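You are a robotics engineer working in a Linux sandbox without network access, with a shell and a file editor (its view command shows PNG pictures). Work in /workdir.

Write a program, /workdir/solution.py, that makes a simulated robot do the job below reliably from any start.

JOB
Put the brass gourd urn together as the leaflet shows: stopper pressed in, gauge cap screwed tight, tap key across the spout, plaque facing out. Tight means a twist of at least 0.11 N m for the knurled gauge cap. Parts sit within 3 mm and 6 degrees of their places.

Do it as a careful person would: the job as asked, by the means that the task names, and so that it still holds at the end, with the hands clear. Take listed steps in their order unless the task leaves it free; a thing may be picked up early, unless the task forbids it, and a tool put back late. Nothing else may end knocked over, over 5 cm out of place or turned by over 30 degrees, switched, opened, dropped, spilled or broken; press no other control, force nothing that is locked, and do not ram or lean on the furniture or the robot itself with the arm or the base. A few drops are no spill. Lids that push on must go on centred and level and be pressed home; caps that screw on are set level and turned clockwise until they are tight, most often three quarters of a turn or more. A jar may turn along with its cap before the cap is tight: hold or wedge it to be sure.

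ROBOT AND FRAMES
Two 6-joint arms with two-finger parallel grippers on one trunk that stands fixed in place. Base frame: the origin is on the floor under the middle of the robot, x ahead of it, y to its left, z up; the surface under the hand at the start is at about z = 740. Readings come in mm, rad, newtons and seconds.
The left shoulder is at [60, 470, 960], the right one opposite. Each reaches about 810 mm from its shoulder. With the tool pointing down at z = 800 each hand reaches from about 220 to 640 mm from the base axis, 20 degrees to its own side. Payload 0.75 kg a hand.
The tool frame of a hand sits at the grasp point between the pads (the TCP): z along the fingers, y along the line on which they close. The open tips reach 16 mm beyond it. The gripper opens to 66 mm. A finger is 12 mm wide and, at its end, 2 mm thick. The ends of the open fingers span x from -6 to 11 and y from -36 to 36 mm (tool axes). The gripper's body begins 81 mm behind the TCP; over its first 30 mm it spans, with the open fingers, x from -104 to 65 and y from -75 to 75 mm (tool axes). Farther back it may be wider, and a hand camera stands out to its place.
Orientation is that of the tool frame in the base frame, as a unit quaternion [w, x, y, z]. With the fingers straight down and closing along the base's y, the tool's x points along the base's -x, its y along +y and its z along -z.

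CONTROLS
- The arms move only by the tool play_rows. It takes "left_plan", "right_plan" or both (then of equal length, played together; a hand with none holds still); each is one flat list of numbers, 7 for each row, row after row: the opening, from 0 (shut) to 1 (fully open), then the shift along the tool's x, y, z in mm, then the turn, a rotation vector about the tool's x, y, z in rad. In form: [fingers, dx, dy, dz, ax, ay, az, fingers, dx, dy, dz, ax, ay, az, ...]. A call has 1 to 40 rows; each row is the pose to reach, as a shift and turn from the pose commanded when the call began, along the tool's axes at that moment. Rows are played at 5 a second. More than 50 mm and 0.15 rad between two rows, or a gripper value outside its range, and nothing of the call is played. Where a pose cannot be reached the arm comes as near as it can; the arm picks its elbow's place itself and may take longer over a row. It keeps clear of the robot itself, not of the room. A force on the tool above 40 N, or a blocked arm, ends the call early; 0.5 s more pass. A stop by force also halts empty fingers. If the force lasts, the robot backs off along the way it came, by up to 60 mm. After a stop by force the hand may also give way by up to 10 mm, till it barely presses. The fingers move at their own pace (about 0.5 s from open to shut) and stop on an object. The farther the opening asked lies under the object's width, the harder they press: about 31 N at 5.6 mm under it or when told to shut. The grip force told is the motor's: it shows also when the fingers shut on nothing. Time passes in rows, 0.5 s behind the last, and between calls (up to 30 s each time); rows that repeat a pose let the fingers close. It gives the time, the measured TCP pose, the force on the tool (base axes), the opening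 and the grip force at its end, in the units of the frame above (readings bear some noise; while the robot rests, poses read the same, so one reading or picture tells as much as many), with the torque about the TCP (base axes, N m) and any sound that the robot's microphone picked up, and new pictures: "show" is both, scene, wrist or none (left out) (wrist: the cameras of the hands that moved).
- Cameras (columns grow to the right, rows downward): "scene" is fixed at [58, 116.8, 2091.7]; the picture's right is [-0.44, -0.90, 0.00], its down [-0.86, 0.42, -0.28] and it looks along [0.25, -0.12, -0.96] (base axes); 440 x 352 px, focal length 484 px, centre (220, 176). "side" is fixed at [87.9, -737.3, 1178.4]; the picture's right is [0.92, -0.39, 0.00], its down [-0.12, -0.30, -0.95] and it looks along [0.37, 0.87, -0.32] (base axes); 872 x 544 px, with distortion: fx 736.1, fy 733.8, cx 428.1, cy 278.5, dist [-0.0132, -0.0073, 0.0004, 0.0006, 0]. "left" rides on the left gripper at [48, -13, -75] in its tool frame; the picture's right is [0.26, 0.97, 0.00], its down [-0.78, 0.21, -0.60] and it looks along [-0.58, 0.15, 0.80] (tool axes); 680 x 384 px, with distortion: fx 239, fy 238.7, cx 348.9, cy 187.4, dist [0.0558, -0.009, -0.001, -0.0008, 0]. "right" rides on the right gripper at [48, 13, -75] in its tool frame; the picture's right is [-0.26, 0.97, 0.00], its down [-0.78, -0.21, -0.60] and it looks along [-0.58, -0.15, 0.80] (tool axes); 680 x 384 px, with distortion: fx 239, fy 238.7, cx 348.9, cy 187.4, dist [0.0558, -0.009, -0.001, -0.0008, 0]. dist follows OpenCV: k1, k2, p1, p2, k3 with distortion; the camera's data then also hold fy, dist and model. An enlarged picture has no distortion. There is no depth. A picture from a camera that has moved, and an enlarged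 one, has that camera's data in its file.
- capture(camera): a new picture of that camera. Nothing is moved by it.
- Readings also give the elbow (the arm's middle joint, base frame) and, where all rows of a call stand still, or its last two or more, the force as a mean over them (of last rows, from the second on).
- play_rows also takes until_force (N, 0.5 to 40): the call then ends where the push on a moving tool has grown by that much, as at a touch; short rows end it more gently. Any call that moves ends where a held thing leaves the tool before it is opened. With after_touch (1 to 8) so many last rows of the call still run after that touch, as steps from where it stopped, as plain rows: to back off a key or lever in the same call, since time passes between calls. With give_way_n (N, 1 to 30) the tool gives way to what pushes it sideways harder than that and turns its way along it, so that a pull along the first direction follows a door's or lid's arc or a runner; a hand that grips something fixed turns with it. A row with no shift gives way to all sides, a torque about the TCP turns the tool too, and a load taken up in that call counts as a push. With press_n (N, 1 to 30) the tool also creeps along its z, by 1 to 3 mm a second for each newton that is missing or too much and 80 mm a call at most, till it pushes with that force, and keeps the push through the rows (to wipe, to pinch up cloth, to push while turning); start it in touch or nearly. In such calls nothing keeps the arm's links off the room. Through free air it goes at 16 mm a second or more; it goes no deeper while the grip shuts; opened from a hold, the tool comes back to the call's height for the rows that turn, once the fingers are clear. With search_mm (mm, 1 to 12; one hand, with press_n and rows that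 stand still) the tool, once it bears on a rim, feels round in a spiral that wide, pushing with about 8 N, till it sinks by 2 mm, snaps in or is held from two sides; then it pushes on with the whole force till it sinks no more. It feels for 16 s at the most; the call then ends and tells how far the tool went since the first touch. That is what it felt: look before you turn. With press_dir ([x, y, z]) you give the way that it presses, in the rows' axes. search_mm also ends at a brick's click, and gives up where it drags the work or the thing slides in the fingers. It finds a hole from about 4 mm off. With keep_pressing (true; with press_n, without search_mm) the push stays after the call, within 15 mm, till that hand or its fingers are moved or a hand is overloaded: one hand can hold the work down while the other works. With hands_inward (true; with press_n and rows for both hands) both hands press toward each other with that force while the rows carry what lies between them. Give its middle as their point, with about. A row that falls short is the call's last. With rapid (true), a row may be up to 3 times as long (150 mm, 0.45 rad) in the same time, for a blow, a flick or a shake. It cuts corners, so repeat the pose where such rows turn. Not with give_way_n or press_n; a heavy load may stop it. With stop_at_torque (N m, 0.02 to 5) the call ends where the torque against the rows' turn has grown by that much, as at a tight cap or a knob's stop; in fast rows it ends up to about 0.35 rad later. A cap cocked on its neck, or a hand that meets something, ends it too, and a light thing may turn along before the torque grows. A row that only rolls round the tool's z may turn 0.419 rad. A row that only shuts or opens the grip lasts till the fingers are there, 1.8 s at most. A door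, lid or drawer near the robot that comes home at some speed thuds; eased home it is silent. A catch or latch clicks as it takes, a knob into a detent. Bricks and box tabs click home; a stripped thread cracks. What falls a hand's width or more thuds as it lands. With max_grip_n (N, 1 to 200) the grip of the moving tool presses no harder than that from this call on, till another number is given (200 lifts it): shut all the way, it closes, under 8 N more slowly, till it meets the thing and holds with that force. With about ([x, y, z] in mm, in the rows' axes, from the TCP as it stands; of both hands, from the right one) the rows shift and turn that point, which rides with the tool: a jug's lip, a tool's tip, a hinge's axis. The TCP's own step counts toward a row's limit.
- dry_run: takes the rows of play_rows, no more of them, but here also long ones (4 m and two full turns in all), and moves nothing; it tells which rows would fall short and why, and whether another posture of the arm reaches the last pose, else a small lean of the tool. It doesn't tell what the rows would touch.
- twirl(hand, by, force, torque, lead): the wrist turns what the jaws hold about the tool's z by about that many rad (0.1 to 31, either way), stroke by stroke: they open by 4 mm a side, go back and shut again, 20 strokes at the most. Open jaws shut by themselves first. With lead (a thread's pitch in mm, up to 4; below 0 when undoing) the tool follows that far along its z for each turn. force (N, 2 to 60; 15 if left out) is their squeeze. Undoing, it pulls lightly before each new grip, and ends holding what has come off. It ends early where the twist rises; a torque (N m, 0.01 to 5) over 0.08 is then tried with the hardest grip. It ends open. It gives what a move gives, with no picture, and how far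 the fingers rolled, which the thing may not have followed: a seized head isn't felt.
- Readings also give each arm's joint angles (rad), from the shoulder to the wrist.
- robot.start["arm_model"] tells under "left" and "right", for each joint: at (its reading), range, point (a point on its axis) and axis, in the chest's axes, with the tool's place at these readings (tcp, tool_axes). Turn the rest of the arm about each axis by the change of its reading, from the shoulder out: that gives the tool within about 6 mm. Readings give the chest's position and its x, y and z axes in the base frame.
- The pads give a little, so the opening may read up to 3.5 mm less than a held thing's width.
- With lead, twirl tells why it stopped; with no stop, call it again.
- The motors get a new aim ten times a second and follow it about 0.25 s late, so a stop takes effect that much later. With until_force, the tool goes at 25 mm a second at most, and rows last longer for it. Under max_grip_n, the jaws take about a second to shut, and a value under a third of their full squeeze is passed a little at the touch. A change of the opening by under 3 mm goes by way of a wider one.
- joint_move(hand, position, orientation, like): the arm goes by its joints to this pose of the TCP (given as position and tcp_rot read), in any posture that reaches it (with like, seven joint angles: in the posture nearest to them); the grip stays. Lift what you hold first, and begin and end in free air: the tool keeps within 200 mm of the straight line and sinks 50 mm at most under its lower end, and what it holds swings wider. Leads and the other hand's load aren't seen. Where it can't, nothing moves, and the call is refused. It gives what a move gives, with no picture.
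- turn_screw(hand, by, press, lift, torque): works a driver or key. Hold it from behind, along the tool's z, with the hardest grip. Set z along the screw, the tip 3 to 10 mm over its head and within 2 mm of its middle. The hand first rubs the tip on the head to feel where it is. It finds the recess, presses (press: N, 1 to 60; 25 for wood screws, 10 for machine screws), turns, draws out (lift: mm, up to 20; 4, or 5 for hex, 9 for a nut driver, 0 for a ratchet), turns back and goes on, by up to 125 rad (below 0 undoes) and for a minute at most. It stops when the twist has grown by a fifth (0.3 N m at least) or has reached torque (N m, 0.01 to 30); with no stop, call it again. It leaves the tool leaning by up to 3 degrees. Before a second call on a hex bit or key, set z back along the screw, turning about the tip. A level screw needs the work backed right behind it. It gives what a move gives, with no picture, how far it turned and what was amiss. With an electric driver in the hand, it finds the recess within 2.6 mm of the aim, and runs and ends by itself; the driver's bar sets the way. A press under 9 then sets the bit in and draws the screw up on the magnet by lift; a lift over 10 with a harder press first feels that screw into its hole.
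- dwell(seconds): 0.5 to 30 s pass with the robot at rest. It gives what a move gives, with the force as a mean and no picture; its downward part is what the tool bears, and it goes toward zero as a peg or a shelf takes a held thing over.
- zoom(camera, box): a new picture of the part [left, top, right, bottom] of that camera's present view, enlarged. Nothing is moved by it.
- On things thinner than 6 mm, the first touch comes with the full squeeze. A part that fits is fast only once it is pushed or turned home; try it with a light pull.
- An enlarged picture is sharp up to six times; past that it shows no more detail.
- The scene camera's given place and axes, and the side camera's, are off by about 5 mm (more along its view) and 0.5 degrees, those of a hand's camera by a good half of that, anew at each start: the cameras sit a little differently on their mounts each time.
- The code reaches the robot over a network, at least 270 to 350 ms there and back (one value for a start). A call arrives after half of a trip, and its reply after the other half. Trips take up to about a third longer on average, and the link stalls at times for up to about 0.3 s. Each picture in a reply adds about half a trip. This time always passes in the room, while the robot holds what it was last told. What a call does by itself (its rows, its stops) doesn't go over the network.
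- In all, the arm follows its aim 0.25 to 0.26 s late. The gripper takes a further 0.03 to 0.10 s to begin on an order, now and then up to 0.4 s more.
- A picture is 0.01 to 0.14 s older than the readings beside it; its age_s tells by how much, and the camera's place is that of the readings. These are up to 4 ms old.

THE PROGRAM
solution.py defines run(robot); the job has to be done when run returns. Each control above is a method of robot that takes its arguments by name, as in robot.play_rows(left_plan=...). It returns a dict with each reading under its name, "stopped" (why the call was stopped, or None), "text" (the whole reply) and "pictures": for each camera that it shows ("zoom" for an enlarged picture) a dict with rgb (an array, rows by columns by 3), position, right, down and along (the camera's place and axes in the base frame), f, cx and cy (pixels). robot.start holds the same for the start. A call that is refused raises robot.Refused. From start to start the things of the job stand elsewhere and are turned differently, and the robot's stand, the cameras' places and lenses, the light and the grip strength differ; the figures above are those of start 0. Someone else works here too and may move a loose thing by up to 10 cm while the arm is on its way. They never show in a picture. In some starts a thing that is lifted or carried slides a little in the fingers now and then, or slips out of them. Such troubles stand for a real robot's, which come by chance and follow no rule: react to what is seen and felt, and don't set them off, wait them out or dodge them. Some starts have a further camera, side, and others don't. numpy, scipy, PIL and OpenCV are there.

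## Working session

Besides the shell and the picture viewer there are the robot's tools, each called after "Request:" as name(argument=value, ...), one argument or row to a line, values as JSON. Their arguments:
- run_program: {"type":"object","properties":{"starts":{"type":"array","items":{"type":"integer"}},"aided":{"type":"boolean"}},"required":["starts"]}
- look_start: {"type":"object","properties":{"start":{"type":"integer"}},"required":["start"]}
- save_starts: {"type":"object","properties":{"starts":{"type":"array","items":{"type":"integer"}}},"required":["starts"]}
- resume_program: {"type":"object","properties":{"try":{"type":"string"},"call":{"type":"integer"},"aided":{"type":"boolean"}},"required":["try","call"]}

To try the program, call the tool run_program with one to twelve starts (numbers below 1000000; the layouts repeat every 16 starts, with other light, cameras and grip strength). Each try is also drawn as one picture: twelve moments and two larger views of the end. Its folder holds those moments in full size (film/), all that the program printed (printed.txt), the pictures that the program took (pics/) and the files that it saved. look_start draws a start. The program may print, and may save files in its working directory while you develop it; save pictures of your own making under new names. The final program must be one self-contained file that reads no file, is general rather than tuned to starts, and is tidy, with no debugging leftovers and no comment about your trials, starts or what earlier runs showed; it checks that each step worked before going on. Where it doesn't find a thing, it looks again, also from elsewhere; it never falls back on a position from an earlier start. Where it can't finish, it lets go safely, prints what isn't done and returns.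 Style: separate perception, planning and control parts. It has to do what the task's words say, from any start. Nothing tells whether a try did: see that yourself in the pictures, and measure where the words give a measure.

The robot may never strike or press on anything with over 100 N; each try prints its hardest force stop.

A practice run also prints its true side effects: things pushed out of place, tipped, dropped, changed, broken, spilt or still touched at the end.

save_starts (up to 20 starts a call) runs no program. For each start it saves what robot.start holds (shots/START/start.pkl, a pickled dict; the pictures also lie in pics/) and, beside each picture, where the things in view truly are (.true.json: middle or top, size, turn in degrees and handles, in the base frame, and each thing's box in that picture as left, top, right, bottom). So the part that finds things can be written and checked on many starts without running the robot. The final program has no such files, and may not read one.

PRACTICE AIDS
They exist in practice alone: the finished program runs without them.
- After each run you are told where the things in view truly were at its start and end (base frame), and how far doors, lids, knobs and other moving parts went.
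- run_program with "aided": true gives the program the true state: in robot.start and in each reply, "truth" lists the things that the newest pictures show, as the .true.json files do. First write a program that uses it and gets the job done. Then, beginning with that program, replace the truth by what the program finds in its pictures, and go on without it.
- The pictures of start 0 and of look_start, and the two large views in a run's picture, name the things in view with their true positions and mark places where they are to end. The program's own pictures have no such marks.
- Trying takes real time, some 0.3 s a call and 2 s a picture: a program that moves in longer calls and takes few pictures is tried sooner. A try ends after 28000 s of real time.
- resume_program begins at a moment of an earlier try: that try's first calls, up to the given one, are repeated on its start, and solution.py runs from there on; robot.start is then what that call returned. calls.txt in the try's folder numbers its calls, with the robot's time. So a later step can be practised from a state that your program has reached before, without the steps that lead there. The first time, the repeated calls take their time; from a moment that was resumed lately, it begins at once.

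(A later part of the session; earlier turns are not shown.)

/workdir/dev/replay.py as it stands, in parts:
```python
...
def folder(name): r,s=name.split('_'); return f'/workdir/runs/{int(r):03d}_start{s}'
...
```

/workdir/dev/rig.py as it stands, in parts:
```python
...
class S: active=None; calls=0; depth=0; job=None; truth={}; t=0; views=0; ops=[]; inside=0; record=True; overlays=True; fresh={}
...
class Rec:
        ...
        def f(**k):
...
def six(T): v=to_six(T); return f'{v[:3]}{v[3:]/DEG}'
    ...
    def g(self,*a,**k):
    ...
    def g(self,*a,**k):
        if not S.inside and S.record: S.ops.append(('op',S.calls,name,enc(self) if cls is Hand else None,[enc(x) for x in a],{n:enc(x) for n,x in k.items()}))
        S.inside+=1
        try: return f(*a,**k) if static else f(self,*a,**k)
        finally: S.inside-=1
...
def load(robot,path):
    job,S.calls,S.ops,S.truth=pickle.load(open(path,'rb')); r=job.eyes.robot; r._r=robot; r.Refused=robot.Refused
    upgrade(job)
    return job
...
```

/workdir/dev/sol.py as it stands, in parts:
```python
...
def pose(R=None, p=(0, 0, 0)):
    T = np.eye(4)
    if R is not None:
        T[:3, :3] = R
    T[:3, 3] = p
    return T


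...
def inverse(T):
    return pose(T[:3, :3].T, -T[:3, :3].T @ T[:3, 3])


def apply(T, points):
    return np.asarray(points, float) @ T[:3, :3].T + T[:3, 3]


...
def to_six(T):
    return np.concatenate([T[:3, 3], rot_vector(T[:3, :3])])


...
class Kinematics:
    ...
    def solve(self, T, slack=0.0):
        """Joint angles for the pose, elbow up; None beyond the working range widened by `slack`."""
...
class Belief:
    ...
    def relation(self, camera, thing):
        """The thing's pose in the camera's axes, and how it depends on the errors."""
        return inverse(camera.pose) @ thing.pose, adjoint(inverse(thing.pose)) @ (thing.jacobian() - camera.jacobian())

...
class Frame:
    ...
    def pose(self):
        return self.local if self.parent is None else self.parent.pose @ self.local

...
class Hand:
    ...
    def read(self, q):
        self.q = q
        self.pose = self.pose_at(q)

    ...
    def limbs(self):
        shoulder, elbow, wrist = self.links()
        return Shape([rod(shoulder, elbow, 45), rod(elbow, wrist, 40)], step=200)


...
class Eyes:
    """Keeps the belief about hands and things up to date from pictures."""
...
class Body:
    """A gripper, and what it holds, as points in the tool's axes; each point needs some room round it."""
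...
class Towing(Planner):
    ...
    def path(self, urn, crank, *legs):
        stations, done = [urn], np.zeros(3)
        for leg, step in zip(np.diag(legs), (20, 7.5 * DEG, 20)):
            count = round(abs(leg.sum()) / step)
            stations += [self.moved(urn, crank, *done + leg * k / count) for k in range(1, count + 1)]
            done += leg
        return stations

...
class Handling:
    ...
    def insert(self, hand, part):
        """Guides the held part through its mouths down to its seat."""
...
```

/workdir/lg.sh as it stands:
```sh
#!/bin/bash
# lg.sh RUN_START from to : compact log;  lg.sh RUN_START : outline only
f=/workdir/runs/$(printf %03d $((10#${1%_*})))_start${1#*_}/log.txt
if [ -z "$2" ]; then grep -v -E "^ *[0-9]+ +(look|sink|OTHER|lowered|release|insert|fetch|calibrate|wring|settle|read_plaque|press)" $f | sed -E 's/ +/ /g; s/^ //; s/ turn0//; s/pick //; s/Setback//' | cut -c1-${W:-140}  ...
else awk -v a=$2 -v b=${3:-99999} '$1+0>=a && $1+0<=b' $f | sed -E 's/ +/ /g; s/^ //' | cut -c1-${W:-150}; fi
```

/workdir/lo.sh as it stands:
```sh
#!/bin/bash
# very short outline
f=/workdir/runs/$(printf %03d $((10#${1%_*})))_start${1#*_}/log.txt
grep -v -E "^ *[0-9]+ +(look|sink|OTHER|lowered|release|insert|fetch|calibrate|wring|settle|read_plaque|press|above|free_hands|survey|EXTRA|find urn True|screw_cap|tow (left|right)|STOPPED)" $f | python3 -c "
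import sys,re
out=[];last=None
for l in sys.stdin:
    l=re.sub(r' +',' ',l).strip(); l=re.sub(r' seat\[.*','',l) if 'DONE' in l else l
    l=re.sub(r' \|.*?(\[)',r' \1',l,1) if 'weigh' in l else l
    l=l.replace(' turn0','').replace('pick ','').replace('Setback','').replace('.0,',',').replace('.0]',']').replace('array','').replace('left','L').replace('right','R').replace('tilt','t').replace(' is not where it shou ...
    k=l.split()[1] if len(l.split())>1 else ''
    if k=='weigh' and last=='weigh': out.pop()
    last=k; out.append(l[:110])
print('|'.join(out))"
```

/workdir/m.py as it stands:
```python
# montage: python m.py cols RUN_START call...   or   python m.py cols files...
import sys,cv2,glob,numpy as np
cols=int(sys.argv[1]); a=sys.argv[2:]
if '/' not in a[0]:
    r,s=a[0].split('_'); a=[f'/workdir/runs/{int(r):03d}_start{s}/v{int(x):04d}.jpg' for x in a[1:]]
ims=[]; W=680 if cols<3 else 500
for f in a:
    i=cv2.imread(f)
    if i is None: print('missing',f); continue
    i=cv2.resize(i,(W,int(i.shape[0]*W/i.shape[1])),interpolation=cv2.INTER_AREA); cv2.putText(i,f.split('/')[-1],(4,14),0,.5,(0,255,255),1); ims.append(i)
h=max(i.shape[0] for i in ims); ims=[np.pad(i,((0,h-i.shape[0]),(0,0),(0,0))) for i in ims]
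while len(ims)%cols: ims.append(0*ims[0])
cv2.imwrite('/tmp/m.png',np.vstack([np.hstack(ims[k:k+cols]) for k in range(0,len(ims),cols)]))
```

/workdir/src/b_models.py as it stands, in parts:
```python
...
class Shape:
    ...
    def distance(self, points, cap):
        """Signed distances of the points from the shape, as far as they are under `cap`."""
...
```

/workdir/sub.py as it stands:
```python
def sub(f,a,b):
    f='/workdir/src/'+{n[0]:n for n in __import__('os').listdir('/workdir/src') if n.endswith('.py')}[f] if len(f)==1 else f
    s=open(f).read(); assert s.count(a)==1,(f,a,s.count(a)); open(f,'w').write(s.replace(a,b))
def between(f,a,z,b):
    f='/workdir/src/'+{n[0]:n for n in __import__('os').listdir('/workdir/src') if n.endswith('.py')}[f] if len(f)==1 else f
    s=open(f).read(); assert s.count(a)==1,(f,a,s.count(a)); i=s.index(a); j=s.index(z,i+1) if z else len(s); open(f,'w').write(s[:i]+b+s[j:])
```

```bash
cd /workdir && sleep 1; for s in 45 47 53 56; do ./lo.sh 43_$s; echo; done
```

```text
29 stem L q0.97 t28|45 INJECT drop stem row 11 of 21 [415.3 69.6 914.6]|47 !! Stopped('L the tool')|65 search stem|65 identify stem|75 weigh 8 s0.07 l96 h139 [286.3 240.9 754.4] true ([287, 239, 754], 97)|75 inspect stem|77 !! ('the urn ?')|94 inspect stem|130 search stem|130 identify stem|140 weigh 7 s0.06 l96 h139 [285.6 240.7 754.3] true ([287, 239, 754], 97)|140 inspect stem|165 identify stem|171 weigh -2 s0.43 l93 h179 [293.6 -256.4 759.1] true ([287, 239, 754], 97)|173 identify stem|185 weigh -16 s0.31 l97 h-180 [184.6 -143.8 754.1] true ([287, 239, 754], 97)|191 identify stem|199 weigh -15 s0.26 l97 h140 [336.6 329.6 754.1] true ([287, 239, 754], 97)|199 identify stem|219 weigh -13 s0.22 l103 h142 [300.8 89.6 761.7] true ([287, 239, 754], 97)|221 identify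 stem|229 weigh 7 s0.42 l93 h83 [675.8 34.4 759.3] true ([287, 239, 754], 97)|229 identify stem|241 weigh 7 s0.46 l105 h-88 [667.7 -138.2 764.3] true ([287, 239, 754], 97)|243 identify stem|257 weigh 4 s0.38 l92 h85 [678. 33.5 760.9] true ([287, 239, 754], 97)|257 identify stem|263 weigh 1 s0.43 l98 h79 [666.7 -103.1 754.7] true ([287, 239, 754], 97)|267 identify stem|273 weigh -25 s0.10 l97 h-22 [277.3 -86. 754.1] true ([287, 239, 754], 97)|273 identify stem|281 weigh -24 s0.08 l97 h-26 [269.5 -220.1 754.1] true ([287, 239, 754], 97)|287 identify stem|293 weigh -10 s0.27 l97 h178 [290. -338.7 753.8] true ([287, 239, 754], 97)|293 identify stem|301 weigh -6 s0.25 l98 h-105 [384.4 -428.1 754.8] true ([287, 239, 754], 97)|303 identify stem|309 weigh -13 s0.15 l96 h2 [566.9 -257.6 754.4] true ([287, 239, 754], 97)|309 identify stem|315 weigh -17 s0.48 l91 h1 [464.1 -259.6 761.1] true ([287, 239, 754], 97)|319 identify stem|329 weigh 11 s0.51 l92 h-89 [668.4 -36.1 759.8] true ([287, 239, 754], 97)|344 find stand True [283.8 112.7 740.] -90 0.36 0.53 0.37 0.29 0.37|344 search disc|344 identify disc|350 weigh 40 s0.66 l0 h70 [421.4 267.6 748.6] true ([421, 265, 748], 0)|350 search stem|350 identify stem|360 weigh 9 s0.08 l96 h139 [285.9 240.8 754.1] true ([287, 239, 754], 97)|360 search plaque|360 identify plaque|368 weigh 47 s0.80 l0 h-97 [283.5 112.3 761.9] true ([284, 110, 766], 0)|368 detour 0.29 (([202.1, 182.1]), 'lean97')|368 stem L q0.29 t90|382 regain L|384 weigh 11 s0.00 l95 h139 [284.4 240.3 800.8] true ([285, 237, 803], 96)|386 set_aside L|416 search stem|416 identify stem|434 weigh 1 s0.21 l90 h87 [681.7 93. 762.7] true ([157, 380, 14], 97)|434 identify stem|436 weigh 1 s0.48 l103 h-162 [318.1 346.8 762.1] true ([157, 380, 14], 97)

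18 find cap False [0. 0. 0.] 0 0.84 0.74 0.00 0.47|18 search cap|18 identify cap|22 weigh 0 s0.43 l94 h90 [370.9 421.6 754.5] true ([396, -157, 758], 0)|22 inspect cap|45 identify cap|51 weigh -10 s0.19 l90 h-4 [373.3 -96.1 753.5] true ([396, -157, 758], 0)|53 identify cap|63 weigh 53 s0.87 l0 h-101 [395.2 -158.7 758.5] true ([396, -157, 758], 0)|77 stem L q0.97 t32|153 DONE stem|153 basket L q1.00 t28|211 DONE basket|211 disc L q1.00 t28|229 INJECT drop disc row 4 of 28 [442.9 222.8 809.1]|231 !! Stopped('L the tool')|250 search disc|250 identify disc|260 weigh 21 s0.60 l179 h162 [438. 204.3 748.6] true ([432, 206, 748], 180)|260 detour 0.36 (([355.8, 264.2]), 'lean135')|260 disc L q0.36 t142|272 regain L|274 weigh 29 s0.83 l180 h114 [437.3 206.2 768.] true ([431, 207, 768], 180)|276 set_aside L|304 search disc|304 identify disc|312 weigh 61 s0.73 l136 h-46 [358.2 257.1 752.8] true ([353, 258, 753], 136)|312 detour 0.38 (([420. , 208.1]), 'lean72')|312 disc L q0.38 t100|325 regain L|327 weigh 15 s0.00 l137 h-47 [356.3 257.7 770.4] true ([351, 258, 771], 137)|329 set_aside L|361 search disc|361 identify disc|369 weigh 39 s0.68 l0 h-125 [416.4 211.6 748.6] true ([411, 213, 748], 0)|369 disc L q0.88 t32|406 DONE disc|406 dome R q0.56 t58|474 DONE dome|474 stopper L q0.81 t32|516 DONE stopper|520 key L q0.88 t28

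29 stem L q0.78 t49|97 DONE stem|97 basket L q0.85 t45|159 DONE basket|159 disc L q0.85 t38|169 pinched disc 19.3|173 INJECT drop disc row 12 of 25 [459.9 73.6 869.5]|175 !! Stopped('L the tool')|193 search disc|193 identify disc|203 weigh 38 s0.68 l0 h79 [400.1 158.7 748.5] true ([398, 160, 748], 0)|203 disc L q0.78 t38|238 DONE disc|238 dome R q0.68 t45|309 DONE dome|309 stopper R q0.72 t45|349 DONE stopper|349 key R q0.80 t32|363 INJECT drop key row 3 of 11 [380.6 -80.2 811.9]|365 !! Stopped('L the tool')|383 search key|383 identify key|393 weigh 47 s0.86 l1 h161 [379. -79. 763.5] true ([378, -78, 763], 0)|393 key R q0.85 t28|431 DONE key|431 tube R q0.94 t23|483 DONE tube|483 cap R q0.88 t28

30 stem L q0.91 t38|100 DONE stem|100 basket L q0.97 t32|167 DONE basket|167 disc L q0.97 t28|183 INJECT drop disc row 7 of 24 [428.3 106.7 849.5]|185 !! Stopped('L the tool')|204 search disc|204 identify disc|214 weigh 42 s0.68 l0 h174 [432.1 160.8 748.6] true ([425, 162, 748], 0)|214 disc L q0.88 t28|255 DONE disc|255 dome R q0.90 t45|314 DONE dome|314 stopper R q0.97 t32|354 DONE stopper|358 plaque turned round|358 tow plan turn 15 to [484.2 -18.3] -66 109|393 key R q0.80 t28|412 INJECT drop key row 18 of 40 [353.6 -129.2 801.8]|414 !! Stopped('L the tool')|432 search key|432 identify key|442 weigh 46 s0.80 l91 h118 [337.7 -78.2 748.] true ([333, -77, 747], 92)|442 detour 0.48 (([516.5, -276.5]), 'lean92')|442 key R q0.48 t80|456 regain R|458 weigh 21 s0.77 l93 h117 [339.1 -78.7 783.9] true ([334, -76, 785], 93)|460 set_aside R|487 search key|487 identify key|493 weigh 43 s0.82 l91 h135 [503.4 -258.1 748.] true ([500, -255, 747], 92)|493 key R q0.54 t58|504 regain R|506 weigh 16 s0.00 l91 h134 [504.8 -258.2 785.3] true ([501, -255, 784], 92)
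<string>:6: DeprecationWarning: 'count' is passed as positional argument
<string>:6: DeprecationWarning: 'count' is passed as positional argument
<string>:6: DeprecationWarning: 'count' is passed as positional argument
<string>:6: DeprecationWarning: 'count' is passed as positional argument
```

```bash
cd /workdir && sed -i "s/,l,1) if/,l,count=1) if/" lo.sh; ./lg.sh 43_35 0 84 | grep -v weigh; ls runs/043_start35 | grep '^v00' | tr '\n' ' '; ./lg.sh 43_47 0 20
```

```text
4 survey
15 calibrate
16 look Jaws.84 urn.63 basket.58 dH7.5
18 look Jaws.77 urn.68 stem.59 rack.91 dH2.5
20 look Jaws.84 urn.64 basket.61 dH6.1
21 look Jaws.84 urn.63 stem.78 dome.78 dH14.0
25 look Jaws.86 urn.60! stem.41! dome.19 basket.24 dH28.3
27 look Jaws.86 urn.18 stem.34! dome.17 basket.36 stand.47 dH0.1
27 survey
40 search dome
40 identify dome
46 above dome.88
46 survey
59 above urn.69 rack.92 stand.79 leaflet.73 stem.73! basket.74 disc.82 dome.41! stopper.70 cap.55 key.80 tube.69 plaque.87
59 search dome
59 identify dome
65 above dome.89
65 search stem
65 identify stem
73 inspect stem
77 OTHER urn.70 stem.12 dome.77! dH1.7
78 OTHER urn.70 stem.10 dome.77 dH0.3 seat[0. -0. 0.][0 0] e[-170.3 102.1 30.5]
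82 OTHER urn.14 stem.21 basket.15 dH0.0
82 !! Setback('the urn is not where it should be')
82 free_hands
84 survey
v0015.jpg v0016.jpg v0018.jpg v0020.jpg v0021.jpg v0025.jpg v0027.jpg v0040.jpg v0042.jpg v0044.jpg v0046.jpg v0059.jpg v0061.jpg v0063.jpg v0065.jpg v0069.jpg v0073.jpg v0077.jpg v0078.jpg v0082.jpg v0097.jpg v0099.jpg 4 survey
18 find cap False [0. 0. 0.] 0 0.84 0.74 0.00 0.47
18 search cap
18 identify cap
20 weigh 1 s0.49 l94 h92 | 1 s0.47 l95 h90 | -0 s0.44 l93 h-177 | -4 s0.30 l0 h0 [383. 388.3 754.5] true ([396.0, -157.0, 758.0], 0)
```

```bash
cd /workdir && python m.py 2 43_35 15 21 25 27
```

```text
(no output)
```

View /tmp/m.png

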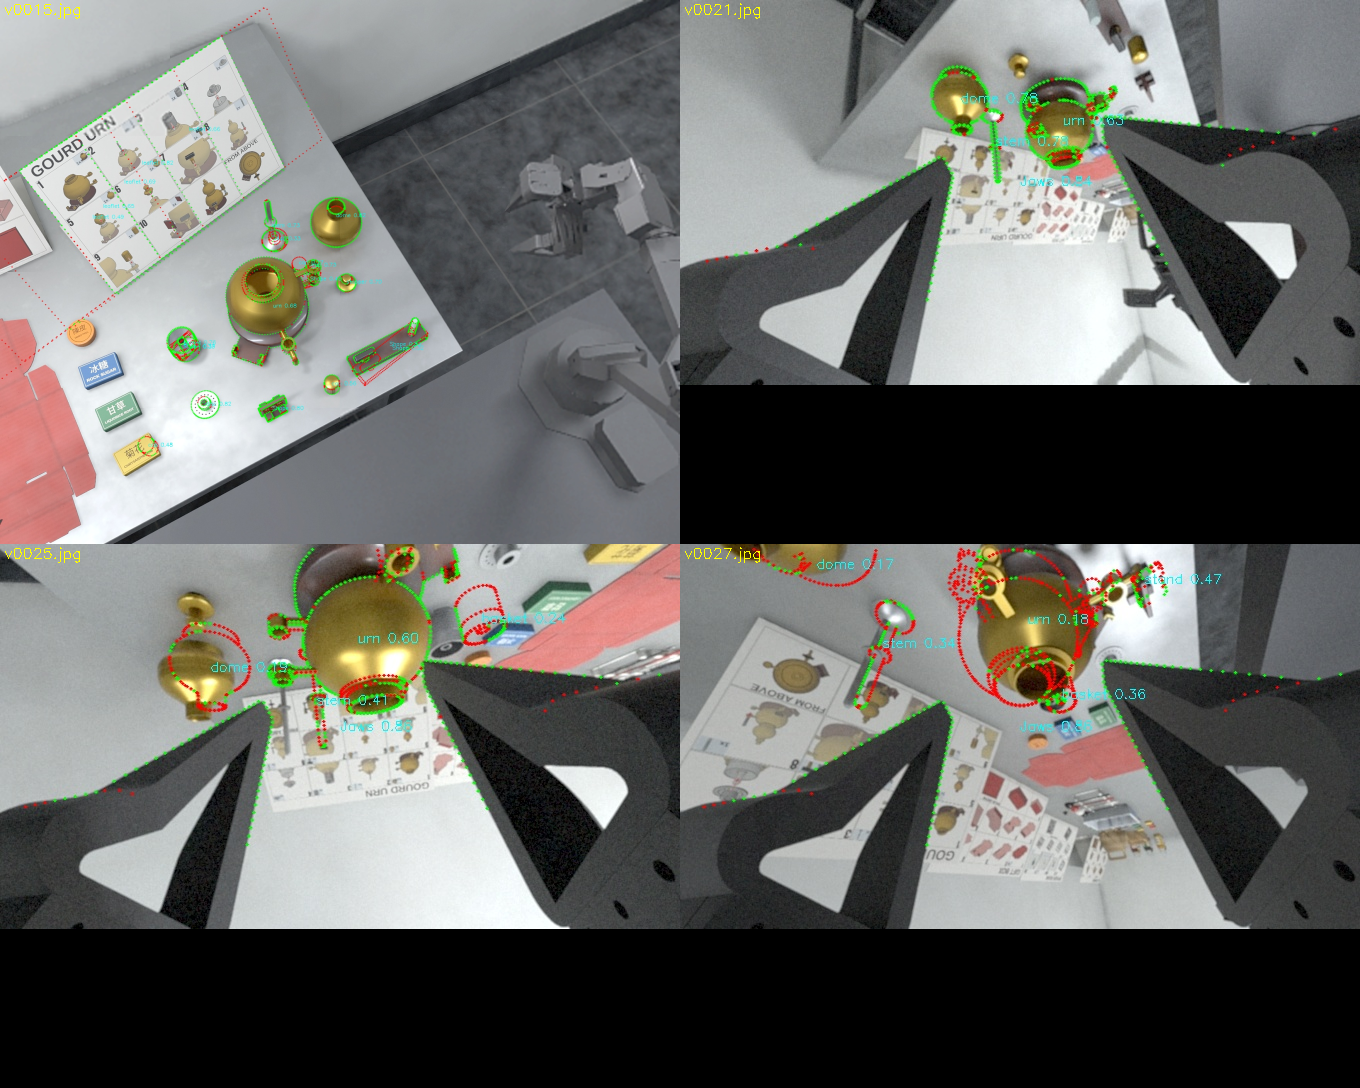

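```bash
cd /workdir && cat dev/replay.py; ls runs/043_start35/*.pkl | head -5
```

```text
# python dev/replay.py RUN_START from to : replays the estimator from the last checkpoint; log to stdout, overlays to /tmp/ov
import sys,glob; sys.path.insert(0,'/workdir/dev')
import rig
from rig import *
import __main__
class Refused(Exception): pass
__main__.Refused=Refused
class Fake:
    def __init__(s,start,pics): s.start,s.pics,s.k=start,pics,0
    def next(s,**k):
        _,S.calls,key,f,meta,truth=s.pics[s.k]; s.k+=1; S.fresh=truth; S.truth.update(truth)
        return {'pictures':{key:dict(meta,rgb=cv2.imread(f))}}
    zoom=capture=next
def folder(name): r,s=name.split('_'); return f'/workdir/runs/{int(r):03d}_start{s}'
def replay(name,first=0,last=1e9,each=None,quiet=False):
    start,ops=pickle.load(open(folder(name)+'/ops.pkl','rb')); S.record=False
    k=max(c for c in (int(f.split('_')[-1][:-4]) for f in glob.glob(folder(name)+'/state_*.pkl')) if c<=first)
    job,S.calls,done,S.truth=pickle.load(open(folder(name)+f'/state_{k}.pkl','rb')); E=job.eyes; upgrade(job)
    pics=[o for o in ops if o[0]=='pic']; fake=E.robot=Fake(start,pics); view=None; index={p[1]:k for k,p in enumerate(pics)}
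    def dec(x):
        return E.things[x[1]] if x[0]=='T' else E.hands[x[1]] if x[0]=='H' else view if x[0]=='V' else [E.things[n] for n in x[1]] if x[0]=='L' else x[1]
    shown=S.overlays; out=rig.OUT
    for o in ops[len(done):]:
        if o[1]>=last: break
        S.overlays=shown if o[1]>=first and not quiet else False; rig.OUT=out if o[1]>=first and not quiet else open('/dev/null','w')
        if o[0]=='take': h=E.hands[o[2]]; h.read(o[3]); h.opening=o[4]; S.active=h
        elif o[0]=='op':
            _,S.calls,n,who,a,k=o; a=[dec(x) for x in a]; k={m:dec(x) for m,x in k.items()}
            if n in('look','from_above'): fake.k=index[S.calls+1]
            if n=='find': a_=E.things[a[1]]; a_.known=False
            r=getattr(dec(who) if who else E,n)(*a,**k)
            if n=='from_above': view=r
            if each: each(E,n,a,r)
    rig.OUT=out; S.overlays=shown; job.view=view
    return job
if __name__=='__main__':
    os.makedirs('/tmp/ov',exist_ok=True); S.overlays='/tmp/ov'
    replay(sys.argv[1],*map(int,sys.argv[2:]))
runs/043_start35/state_0.pkl
runs/043_start35/state_103.pkl
runs/043_start35/state_124.pkl
runs/043_start35/state_147.pkl
runs/043_start35/state_15.pkl
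```

```bash
cd /workdir && python - <<'E'
from sub import *
sub('/workdir/dev/replay.py',"    start,ops=pickle.load(open(folder(name)+'/ops.pkl','rb')); S.record=False\n","    start,ops=all_ops(name); S.record=False\n")
sub('/workdir/dev/replay.py',"def replay(name","""def states(name): return sorted(int(f.split('_')[-1][:-4]) for f in glob.glob(folder(name)+'/state_*.pkl'))
def state(name,k): return pickle.load(open(folder(name)+f'/state_{k}.pkl','rb'))
def all_ops(name):
    if os.path.exists(folder(name)+'/ops.pkl'): return pickle.load(open(folder(name)+'/ops.pkl','rb'))
    j,_,ops,_=state(name,states(name)[-1]); return j.eyes.robot.start,ops
def replay(name""")
E
cat > /tmp/t5.py <<'E'
import sys; sys.path.insert(0,'/workdir/dev')
from replay import *
for name in sys.argv[1:]:
    job=state(name,states(name)[-1])[0]
    for h in job.eyes.hands.values(): print(name,h.name[0],h.errors[:6]/DEG,h.errors[7:11]/DEG,'cam',six(inverse(job.eyes.mounts[h.name])@h.camera.local))
E
python /tmp/t5.py 43_35 43_34 43_47 43_53 43_56 43_42 42_17 42_28 42_22 42_25 40_20 40_30
cat > /tmp/t6.py <<'E'
import sys; sys.path.insert(0,'/workdir/dev')
from replay import *
name=sys.argv[1]; F=state(name,states(name)[-1])[0].eyes; U0=state(name,states(name)[8])[0].eyes.things['urn'].pose
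_c=Eyes.check
def check(E,view,thing,*a,**k):
    if thing.name=='urn' and view.camera is not E.overhead:
        h=view.camera.parent; g=F.hands[h.name]; g.load=0; g.errors[12:]=0; g.read(h.q)
        true=inverse(g.camera.pose)@F.things['urn'].pose; ex,J=E.belief.relation(view.camera,thing); C=J@E.belief.cov@J.T; d=to_six(inverse(ex)@true)
        print(S.calls,h.name,h.q/DEG,'err',six(inverse(ex)@true),'sd',np.sqrt(np.diag(C))*[1,1,1,57,57,57],f'maha {np.sqrt(d@np.linalg.solve(C,d)):.1f}')
    return _c(E,view,thing,*a,**k)
Eyes.check=check
replay(name,15,28,quiet=True)
E
python /tmp/t6.py 43_35
```

```text
43_35 l [ 0.5  0.4 -0.2  0.9  2.4  2.3] [-0.  -0.1  0.3  0.2] cam [0.6 4.2 3.1][ 0.  -0.3 -0.3]
43_35 r [-0.6  0.4  0.   2.3 -0.1 -2.8] [-0.  -0.2  0.6  0.9] cam [ 2.4 -1.  -1.2][-0.4 -0.3 -0.1]
43_34 l [ 0.7  0.2 -0.4 -2.2 -1.  -2.1] [-0.  -0.1  0.   0.1] cam [-2.   0.5  0.1][ 0.  -0.4 -0.3]
43_34 r [ 0.6 -0.2  0.4 -2.6 -0.9  0.8] [ 0.  -0.1  0.1  0.3] cam [ 0.8  0.9 -3.2][ 0.1 -0.   0.2]
43_47 l [-1.1  0.2 -0.2  2.4 -1.8 -4. ] [-0.  -0.   0.2 -0.1] cam [ 0.2 -1.2  5. ][-0.  -0.1 -0.1]
43_47 r [-0.7  0.2  0.2  0.6 -0.  -1.5] [-0.  -0.1  0.7  0.4] cam [ 0.  -1.3  4.3][-0.2  0.2  0.1]
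43_53 l [ 0.  -0.   0.3 -0.2 -0.9  3.4] [ 0.  -0.1 -0.2 -0.2] cam [-1.8 -0.5 -2.2][ 0.1 -0.3 -0.1]
43_53 r [ 0.8  0.2 -0.1 -2.9 -0.1 -2.2] [ 0.  -0.1  0.5  0.3] cam [-0.2  1.1 -1.7][-0.  -0.2 -0.1]
43_56 l [ 0.6  0.3 -0.1 -1.5 -0.9  0.6] [-0.  -0.1 -0.1 -0. ] cam [ 1.6  0.5 -2.1][-0.2  0.1 -0. ]
43_56 r [-0.6 -0.   0.   0.1  0.2  1.4] [ 0.  -0.2  0.3  0.3] cam [ 0.2 -1.6 -2.4][0.3 0.5 0.1]
43_42 l [-1.4  0.1 -0.4  4.2 -1.8  2.4] [ 0.  -0.   0.5 -0.2] cam [ 0.8 -5.6 -0.6][0.2 0.2 0.1]
43_42 r [ 0.6  0.4 -0.8 -2.2 -1.3  0.1] [ 0.  -0.   0.  -0.1] cam [ 1.1 -3.1 -1.2][0.2 0.2 0.1]
42_17 l [-0.1  0.6 -0.2  1.6  1.4  0.1] [-0.  -0.1  0.6  0.4] cam [1.2 0.9 0.9][-0.3  0.2  0.1]
42_17 r [-0.8 -0.1  0.1  2.6  0.2  0.7] [ 0.  -0.2  0.3  0.2] cam [2.2 1.1 2.9][-0.  -0.2  0.1]
42_28 l [ 1.   0.3 -0.4 -2.2 -1.1  1.4] [-0.  -0.   0.7  0.3] cam [-1.9  2.  -8.9][-0.1 -0.5 -0.1]
42_28 r [-1.8  0.1  0.1  4.  -0.7  0.2] [-0.  -0.2  0.8  1.1] cam [2.7 1.6 2.3][-0.5  0.3  0.9]
42_22 l [ 0.6  0.1 -0.  -1.9 -0.7 -0.5] [-0.  -0.1  0.6  0.3] cam [ 1.1  0.2 -3.8][-0.2 -0.2 -0. ]
42_22 r [-2.2  0.6 -0.6  3.8  1.9  0.5] [-0.  -0.   0.4  0.8] cam [ 0.7 -0.4  8.2][-0.2  0.3  0.1]
42_25 l [-0.9  0.4 -0.3  2.4 -1.1  0.5] [-0.  -0.1  0.5  0.1] cam [-0.7 -0.3  1.8][0.2 0.  0. ]
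42_25 r [-1.2 -0.  -0.4  1.9  0.2 -5.3] [ 0.  -0.  -0.1  1.8] cam [ 2.7  2.1 -2.4][ 0.1 -1.   1.5]
40_20 l [ 0.4 -0.3  0.4 -2.9 -1.9 -1.6] [ 0.  -0.1  0.4  0.1] cam [ 0.3 -1.  -3.4][ 0.1 -0.1 -0.1]
40_20 r [-0.4  0.2  0.3 -1.9  1.5 -1.6] [-0.  -0.1  0.7  0.8] cam [ 0.5  0.5 -0.7][0.  0.  0.1]
40_30 l [ 0.1  0.1  0.1  0.  -1.7 -1.5] [-0.  -0.1  0.   0.4] cam [ 1.2 -0.1 -4.4][ 0.   0.1 -0.1]
40_30 r [-0.7  0.1 -0.   1.1 -0.6  4.6] [-0.  -0.2  1.   0.8] cam [ 0.4 -1.8 -1.7][0.1 0.5 0.3]
16 left [ 20.1 -34.1 131.6 -35.   79.   88.1] err [-28.4  -8.3   8.4][ 1.1 -0.5  3. ] sd [26.8 40.  30.7  3.3  2.8  3. ] maha 5.8
18 left [-31.9  13.2 106.5 -49.3  37.5  76.7] err [-27.5 -45.5   1.4][-0.   0.2 -0.5] sd [ 7.   6.9 13.5  1.   0.7  0.5] maha 14.8
20 left [-63.1  27.3  61.1   9.8  74.1 -36.6] err [-34.  -47.3  -3.1][-0.3  0.5  0.7] sd [5.5 5.8 3.2 0.7 0.7 0.6] maha 31.6
21 right [-20.  -34.1 131.5  34.8  78.9 -87.8] err [-23.2 -57.5 -21.3][-2.8 -1.4 -1.1] sd [24.9 36.  26.5  3.4  2.7  3. ] maha 9.5
25 right [ 77.1   2.4 119.8 -53.2  45.2  90. ] err [-39.6 -35.5  14.6][ 0.7  1.5 -1.1] sd [11.8 11.  10.4  1.   1.4  1.1] maha 12.5
27 right [ 42.7   6.6  91.1   7.   65.5 -30.2] err [ -2.6 -28.6  -3.4][-1.9 -1.3  1. ] sd [3.4 3.4 3.5 0.5 0.5 0.6] maha 10.3
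```

```bash
cd /workdir && cat > /tmp/t7.py <<'E'
import sys; sys.path.insert(0,'/workdir/dev')
from replay import *
name=sys.argv[1]; last={}
for o in all_ops(name)[1]:
    if o[0]=='pic':
        for n,t in o[5].items():
            if n in sys.argv[2:] and (n not in last or np.linalg.norm(np.subtract(t['centre'],last[n]))>2.5): print(o[1],n,t['centre'],t['yaw'],t['tilt']); last[n]=t['centre']
E
python /tmp/t7.py 43_35 urn dome stem | head -12; ./lg.sh 43_35 84 150 | grep -E 'above|find|urn' | head -8
```

```text
5 urn [430.0, -72.0, 814.0] -93.0 0
5 stem [584.0, -139.0, 822.0] 1.0 0
5 dome [544.0, -257.0, 792.0] 94.0 0
25 urn [385.0, -42.0, 814.0] -93.0 0
161 stem [582.0, -140.0, 838.0] 0.0 2
164 stem [412.0, -34.0, 989.0] 68.0 1
169 stem [412.0, -38.0, 976.0] 68.0 1
174 stem [411.0, -39.0, 963.0] 68.0 1
178 stem [410.0, -39.0, 937.0] 68.0 1
183 stem [411.0, -40.0, 913.0] 68.0 1
189 stem [410.0, -41.0, 888.0] 68.0 2
194 stem [411.0, -38.0, 871.0] 67.0 1
97 above urn.68 rack.92 stand.79 leaflet.72 basket.75 disc.82 dome.82 stopper.71 cap.55 key.80 tube.69 plaque.87
103 above basket.72
105 OTHER urn.70 stem.11 dome.77 dH0.8
106 OTHER urn.69 stem.07 dome.77 dH0.2 seat[-0. 0. -0.][0 0] e[-170.2 102. 30.5]
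110 OTHER urn.77! stem.09 basket.64! disc.81! dH6.9
111 OTHER urn.76 stem.08 basket.69 dH0.5 seat[-0. 0. -0.][0 0] e[-170.2 102. 30.5]
115 OTHER urn.78 stem.17 dome.74 basket.60 dH4.3
116 OTHER urn.78 stem.16 dome.86 dH0.1 seat[-0. 0. -0.][0 0] e[-170.2 102. 30.5]
```

```bash
cd /workdir && cat > /tmp/t8.py <<'E'
import sys; sys.path.insert(0,'/workdir/dev')
from replay import *
n_=0
for d in sorted(glob.glob('/workdir/runs/0[34]*')):
    name=d.split('/')[-1].replace('start','')
    try: ops=all_ops(name)[1]
    except Exception as e: continue
    last={}; held=set(); out=[]; n_+=1
    for o in ops:
        if o[0]=='op' and o[2]=='gripped': held.add(o[4][0][1])
        if o[0]=='pic' and len(o)>5:
            for n,t in o[5].items():
                if n in last and n not in held and np.linalg.norm(np.subtract(t['centre'],last[n]['centre']))>12 and not(n=='urn' and o[1]>250): out.append(f"{o[1]}:{n}{np.subtract(t['centre'],last[n]['centre'])} {t['yaw']-last[n]['yaw']:.0f}")
                last[n]=t
    if out: print(name,ops[-1][1],*out[:5])
print(n_)
E
python /tmp/t8.py; sed -n '21,27p' runs/043_start35/calls.txt
```

```text
033_2 388 22:packet[170.   0.   0.] -8 27:packet[-170.    0.    0.] 8 34:packet[85.  0.  0.] -4 48:packet[-85.   0.   0.] 4 244:packet[85.  0.  0.] -4
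033_7 383 23:packet[170.   0.   0.] -8 28:packet[-85.   0.   0.] 4 35:packet[-85.   0.   0.] 4 48:packet[170.   0.   0.] -8 55:packet[-85.   0.   0.] 4
035_2 355 22:packet[170.   0.   0.] -8 27:packet[-170.    0.    0.] 8 34:packet[85.  0.  0.] -4 51:packet[-85.   0.   0.] 4
035_7 310 23:packet[170.   0.   0.] -8 28:packet[-170.    0.    0.] 8 55:packet[170.   0.   0.] -8 84:packet[-85.   0.   0.] 4 127:packet[-85.   0.   0.] 4
036_2 778 22:packet[170.   0.   0.] -8 27:packet[-170.    0.    0.] 8 34:packet[85.  0.  0.] -4 51:packet[-85.   0.   0.] 4 166:packet[170.   0.   0.] -8
037_0 730 21:packet[-85.   0.   0.] 4 23:packet[170.   0.   0.] -8 28:packet[-85.   0.   0.] 4 34:packet[-85.   0.   0.] 4 50:packet[85.  0.  0.] -4
037_4 482 20:packet[-85.   0.   0.] 4 22:packet[170.   0.   0.] -8 27:packet[-85.   0.   0.] 4 33:packet[-85.   0.   0.] 4 72:packet[85.  0.  0.] -4
037_5 824 21:packet[170.   0.   0.] -8 26:packet[-170.    0.    0.] 8 33:packet[85.  0.  0.] -4 62:packet[-85.   0.   0.] 4 80:packet[85.  0.  0.] -4
037_7 766 23:packet[170.   0.   0.] -8 28:packet[-170.    0.    0.] 8 48:packet[170.   0.   0.] -8 55:packet[-85.   0.   0.] 4 72:packet[-85.   0.   0.] 4
040_17 515 21:packet[170.   0.   0.] -8 28:packet[-85.   0.   0.] 4 35:packet[85.  0.  0.] -4 46:packet[-170.    0.    0.] 8 102:packet[85.  0.  0.] -4
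040_20 738 21:packet[-85.   0.   0.] 4 23:packet[170.   0.   0.] -8 28:packet[-85.   0.   0.] 4 35:packet[-85.   0.   0.] 4 57:packet[85.  0.  0.] -4
040_28 586 19:packet[85.  0.  0.] -4 26:packet[-85.   0.   0.] 4 31:packet[-85.   0.   0.] 4 93:packet[170.   0.   0.] -8 107:packet[-170.    0.    0.] 8
040_30 725 22:packet[85.  0.  0.] -4 29:packet[-85.   0.   0.] 4 36:packet[-85.   0.   0.] 4 55:packet[170.   0.   0.] -8 63:packet[-170.    0.    0.] 8
041_13 167 20:packet[85.  0.  0.] -4 27:packet[-85.   0.   0.] 4 34:packet[85.  0.  0.] -4 52:packet[-85.   0.   0.] 4 73:packet[-85.   0.   0.] 4
041_2 177 22:packet[170.   0.   0.] -8 27:packet[-170.    0.    0.] 8 34:packet[85.  0.  0.] -4 52:packet[-85.   0.   0.] 4 161:packet[85.  0.  0.] -4
041_3 233 21:packet[170.   0.   0.] -8 26:packet[-170.    0.    0.] 8 95:packet[170.   0.   0.] -8 113:packet[-170.    0.    0.] 8 200:packet[85.  0.  0.] -4
042_17 763 21:packet[170.   0.   0.] -8 28:packet[-85.   0.   0.] 4 35:packet[85.  0.  0.] -4 46:packet[-170.    0.    0.] 8 97:packet[85.  0.  0.] -4
042_22 657 22:packet[85.  0.  0.] -4 29:packet[-85.   0.   0.] 4 36:packet[-85.   0.   0.] 4 51:packet[85.  0.  0.] -4 55:packet[-85.   0.   0.] 4
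042_25 619 25:packet[-85.   0.   0.] 4 29:packet[85.  0.  0.] -4 34:packet[-85.   0.   0.] 4 62:packet[85.  0.  0.] -4 67:packet[-85.   0.   0.] 4
042_28 752 19:packet[85.  0.  0.] -4 26:packet[-85.   0.   0.] 4 31:packet[-85.   0.   0.] 4 98:packet[170.   0.   0.] -8 118:plaque[ 0. 43. -2.] 1
043_34 520 22:packet[170.   0.   0.] -8 27:packet[-170.    0.    0.] 8 34:packet[85.  0.  0.] -4 48:packet[-85.   0.   0.] 4 130:packet[170.   0.   0.] -8
043_35 549 20:packet[170.   0.   0.] -8 25:urn[-45.  30.   0.] 0 25:packet[-170.    0.    0.] 8 77:packet[170.   0.   0.] -8 82:packet[-170.    0.    0.] 8
043_39 248 24:packet[170.   0.   0.] -8 29:packet[-170.    0.    0.] 8 76:packet[85.  0.  0.] -4
043_42 264 21:packet[170.   0.   0.] -8 26:packet[-170.    0.    0.] 8 67:packet[170.   0.   0.] -8 95:packet[-85.   0.   0.] 4 100:packet[-85.   0.   0.] 4
043_45 401 20:packet[85.  0.  0.] -4 27:packet[-85.   0.   0.] 4 34:packet[85.  0.  0.] -4 53:packet[-85.   0.   0.] 4 71:urn[-28. -54.   0.] 1
043_47 520 22:packet[85.  0.  0.] -4 29:packet[-85.   0.   0.] 4 37:packet[85.  0.  0.] -4 41:packet[-85.   0.   0.] 4 68:packet[85.  0.  0.] -4
043_53 504 22:packet[170.   0.   0.] -8 27:packet[-170.    0.    0.] 8 34:packet[85.  0.  0.] -4 64:packet[-85.   0.   0.] 4 105:packet[170.   0.   0.] -8
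043_56 508 23:packet[170.   0.   0.] -8 28:packet[-170.    0.    0.] 8 50:packet[85.  0.  0.] -4 60:packet[-85.   0.   0.] 4 170:packet[170.   0.   0.] -8
28sed: can't read runs/043_start35/calls.txt: No such file or directory
```

```bash
cd /workdir && sed -i "s/if n in last and n not in held/if n!='packet' and n in last and n not in held/" /tmp/t8.py && python /tmp/t8.py; ./lg.sh 43_45 47 95 | cut -c1-170
```

```text
042_28 752 118:plaque[ 0. 43. -2.] 1
043_35 549 25:urn[-45.  30.   0.] 0
043_45 401 71:urn[-28. -54.   0.] 1
28
47 !! Stopped('left the tool')
47 free_hands
50 survey
65 above urn.73 rack.92 stand.78 leaflet.73 basket.67 disc.76 dome.84 stopper.84 cap.93 key.74 tube.62 plaque.94
65 search stem
65 identify stem
67 weigh 9 s0.60 l97 h138 | 9 s0.60 l97 h138 | -5 s0.35 l97 h-95 | -6 s0.36 l97 h-105 [286.9 242.3 754.4] true ([287.0, 239.0, 754.0], 97)
71 weigh 31 s0.82 l96 h139 | 31 s0.81 l96 h139 | -16 s0.33 l97 h-49 | -21 s0.19 l97 h-95 [286.3 240.9 754.4] true ([287.0, 239.0, 754.0], 97)
75 weigh 8 s0.07 l96 h139 | 8 s0.07 l96 h139 | -43 s0.00 l97 h-49 | -44 s0.13 l97 h-105 [286.3 240.9 754.4] true ([287.0, 239.0, 754.0], 97)
75 inspect stem
77 look urn.09 stem.09 dome.55 stopper.81 dH0.7
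77 !! Setback('the urn is not where it should be')
77 free_hands
79 survey
94 find urn True [429. -45.3 740.] -93 0.93 0.72 0.61 0.94 0.64
94 above urn.10 rack.89 stand.78 leaflet.74 basket.68 disc.76 dome.83 stopper.84 cap.93 key.72 tube.61 plaque.94 Shape.64
94 inspect stem
```

```bash
cd /workdir && cat > /tmp/t9.py <<'E'
import sys; sys.path.insert(0,'/workdir/dev')
from replay import *
for name,a,b,k in (('43_35',20,25,15),('43_45',65,71,47)):
    E=state(name,k)[0].eyes; U=E.things['urn'].pose; last={}
    for o in all_ops(name)[1]:
        if o[0]=='take':
            h=E.hands[o[2]]
            if a<o[1]<=b:
                d=[];e=[]
                for s in np.linspace(0,1,25):
                    h.read(last[o[2]]+s*(o[3]-last[o[2]])); d.append(SHAPES['urn'].distance(apply(inverse(U)@h.pose,Body(h,66).points),400).min()); e.append(h.limbs().distance(apply(U,SHAPES['urn'].cloud),400).min())
                print(name,o[1],o[2],'tcp',h.pose[:3,3],f'gripper {min(d):.0f} limbs {min(e):.0f}')
            last[o[2]]=o[3]
        if o[0]=='pic' and a<o[1]<=b and 'urn' in o[5]: print(o[1],o[5]['urn']['centre'])
E
python /tmp/t9.py
```

```text
21 [430.0, -72.0, 814.0]
43_35 22 left tcp [ 289.3  428.4 1040.3] gripper 130 limbs 288
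43_35 23 left tcp [ 289.   428.4 1040.8] gripper 400 limbs 400
43_35 24 right tcp [ 260.9 -104.9  950.4] gripper 106 limbs 241
25 [385.0, -42.0, 814.0]
43_45 66 left tcp [170.8 371.8 940. ] gripper 310 limbs 400
67 [428.0, 3.0, 814.0]
43_45 68 left tcp [ 284.8  432.6 1036.9] gripper 310 limbs 400
43_45 69 left tcp [ 285.   432.6 1037.2] gripper 400 limbs 400
43_45 70 right tcp [226.8 146.9 892.1] gripper 57 limbs 159
71 [400.0, -51.0, 814.0]
```

```bash
cd /workdir && ls runs/043_start45 | grep -E '^v0(0[67]|1[34])' | tr '\n' ' '; ls runs/043_start47 | grep -E '^v00[12]'| tr '\n' ' '; python - <<'E'
import cv2
a=cv2.imread('/workdir/runs/043_start47/v0018.jpg'); print(a.shape); cv2.imwrite('/tmp/x.png',a)
E
python m.py 2 runs/043_start45/v0067.jpg runs/043_start45/v0071.jpg runs/043_start45/v0075.jpg /tmp/x.png
```

```text
v0065.jpg v0067.jpg v0071.jpg v0075.jpg v0077.jpg v0130.jpg v0132.jpg v0136.jpg v0140.jpg v0142.jpg v0143.jpg v0147.jpg v0148.jpg v0018.jpg v0020.jpg v0022.jpg v0024.jpg v0025.jpg v0029.jpg (1408, 1760, 3)
```

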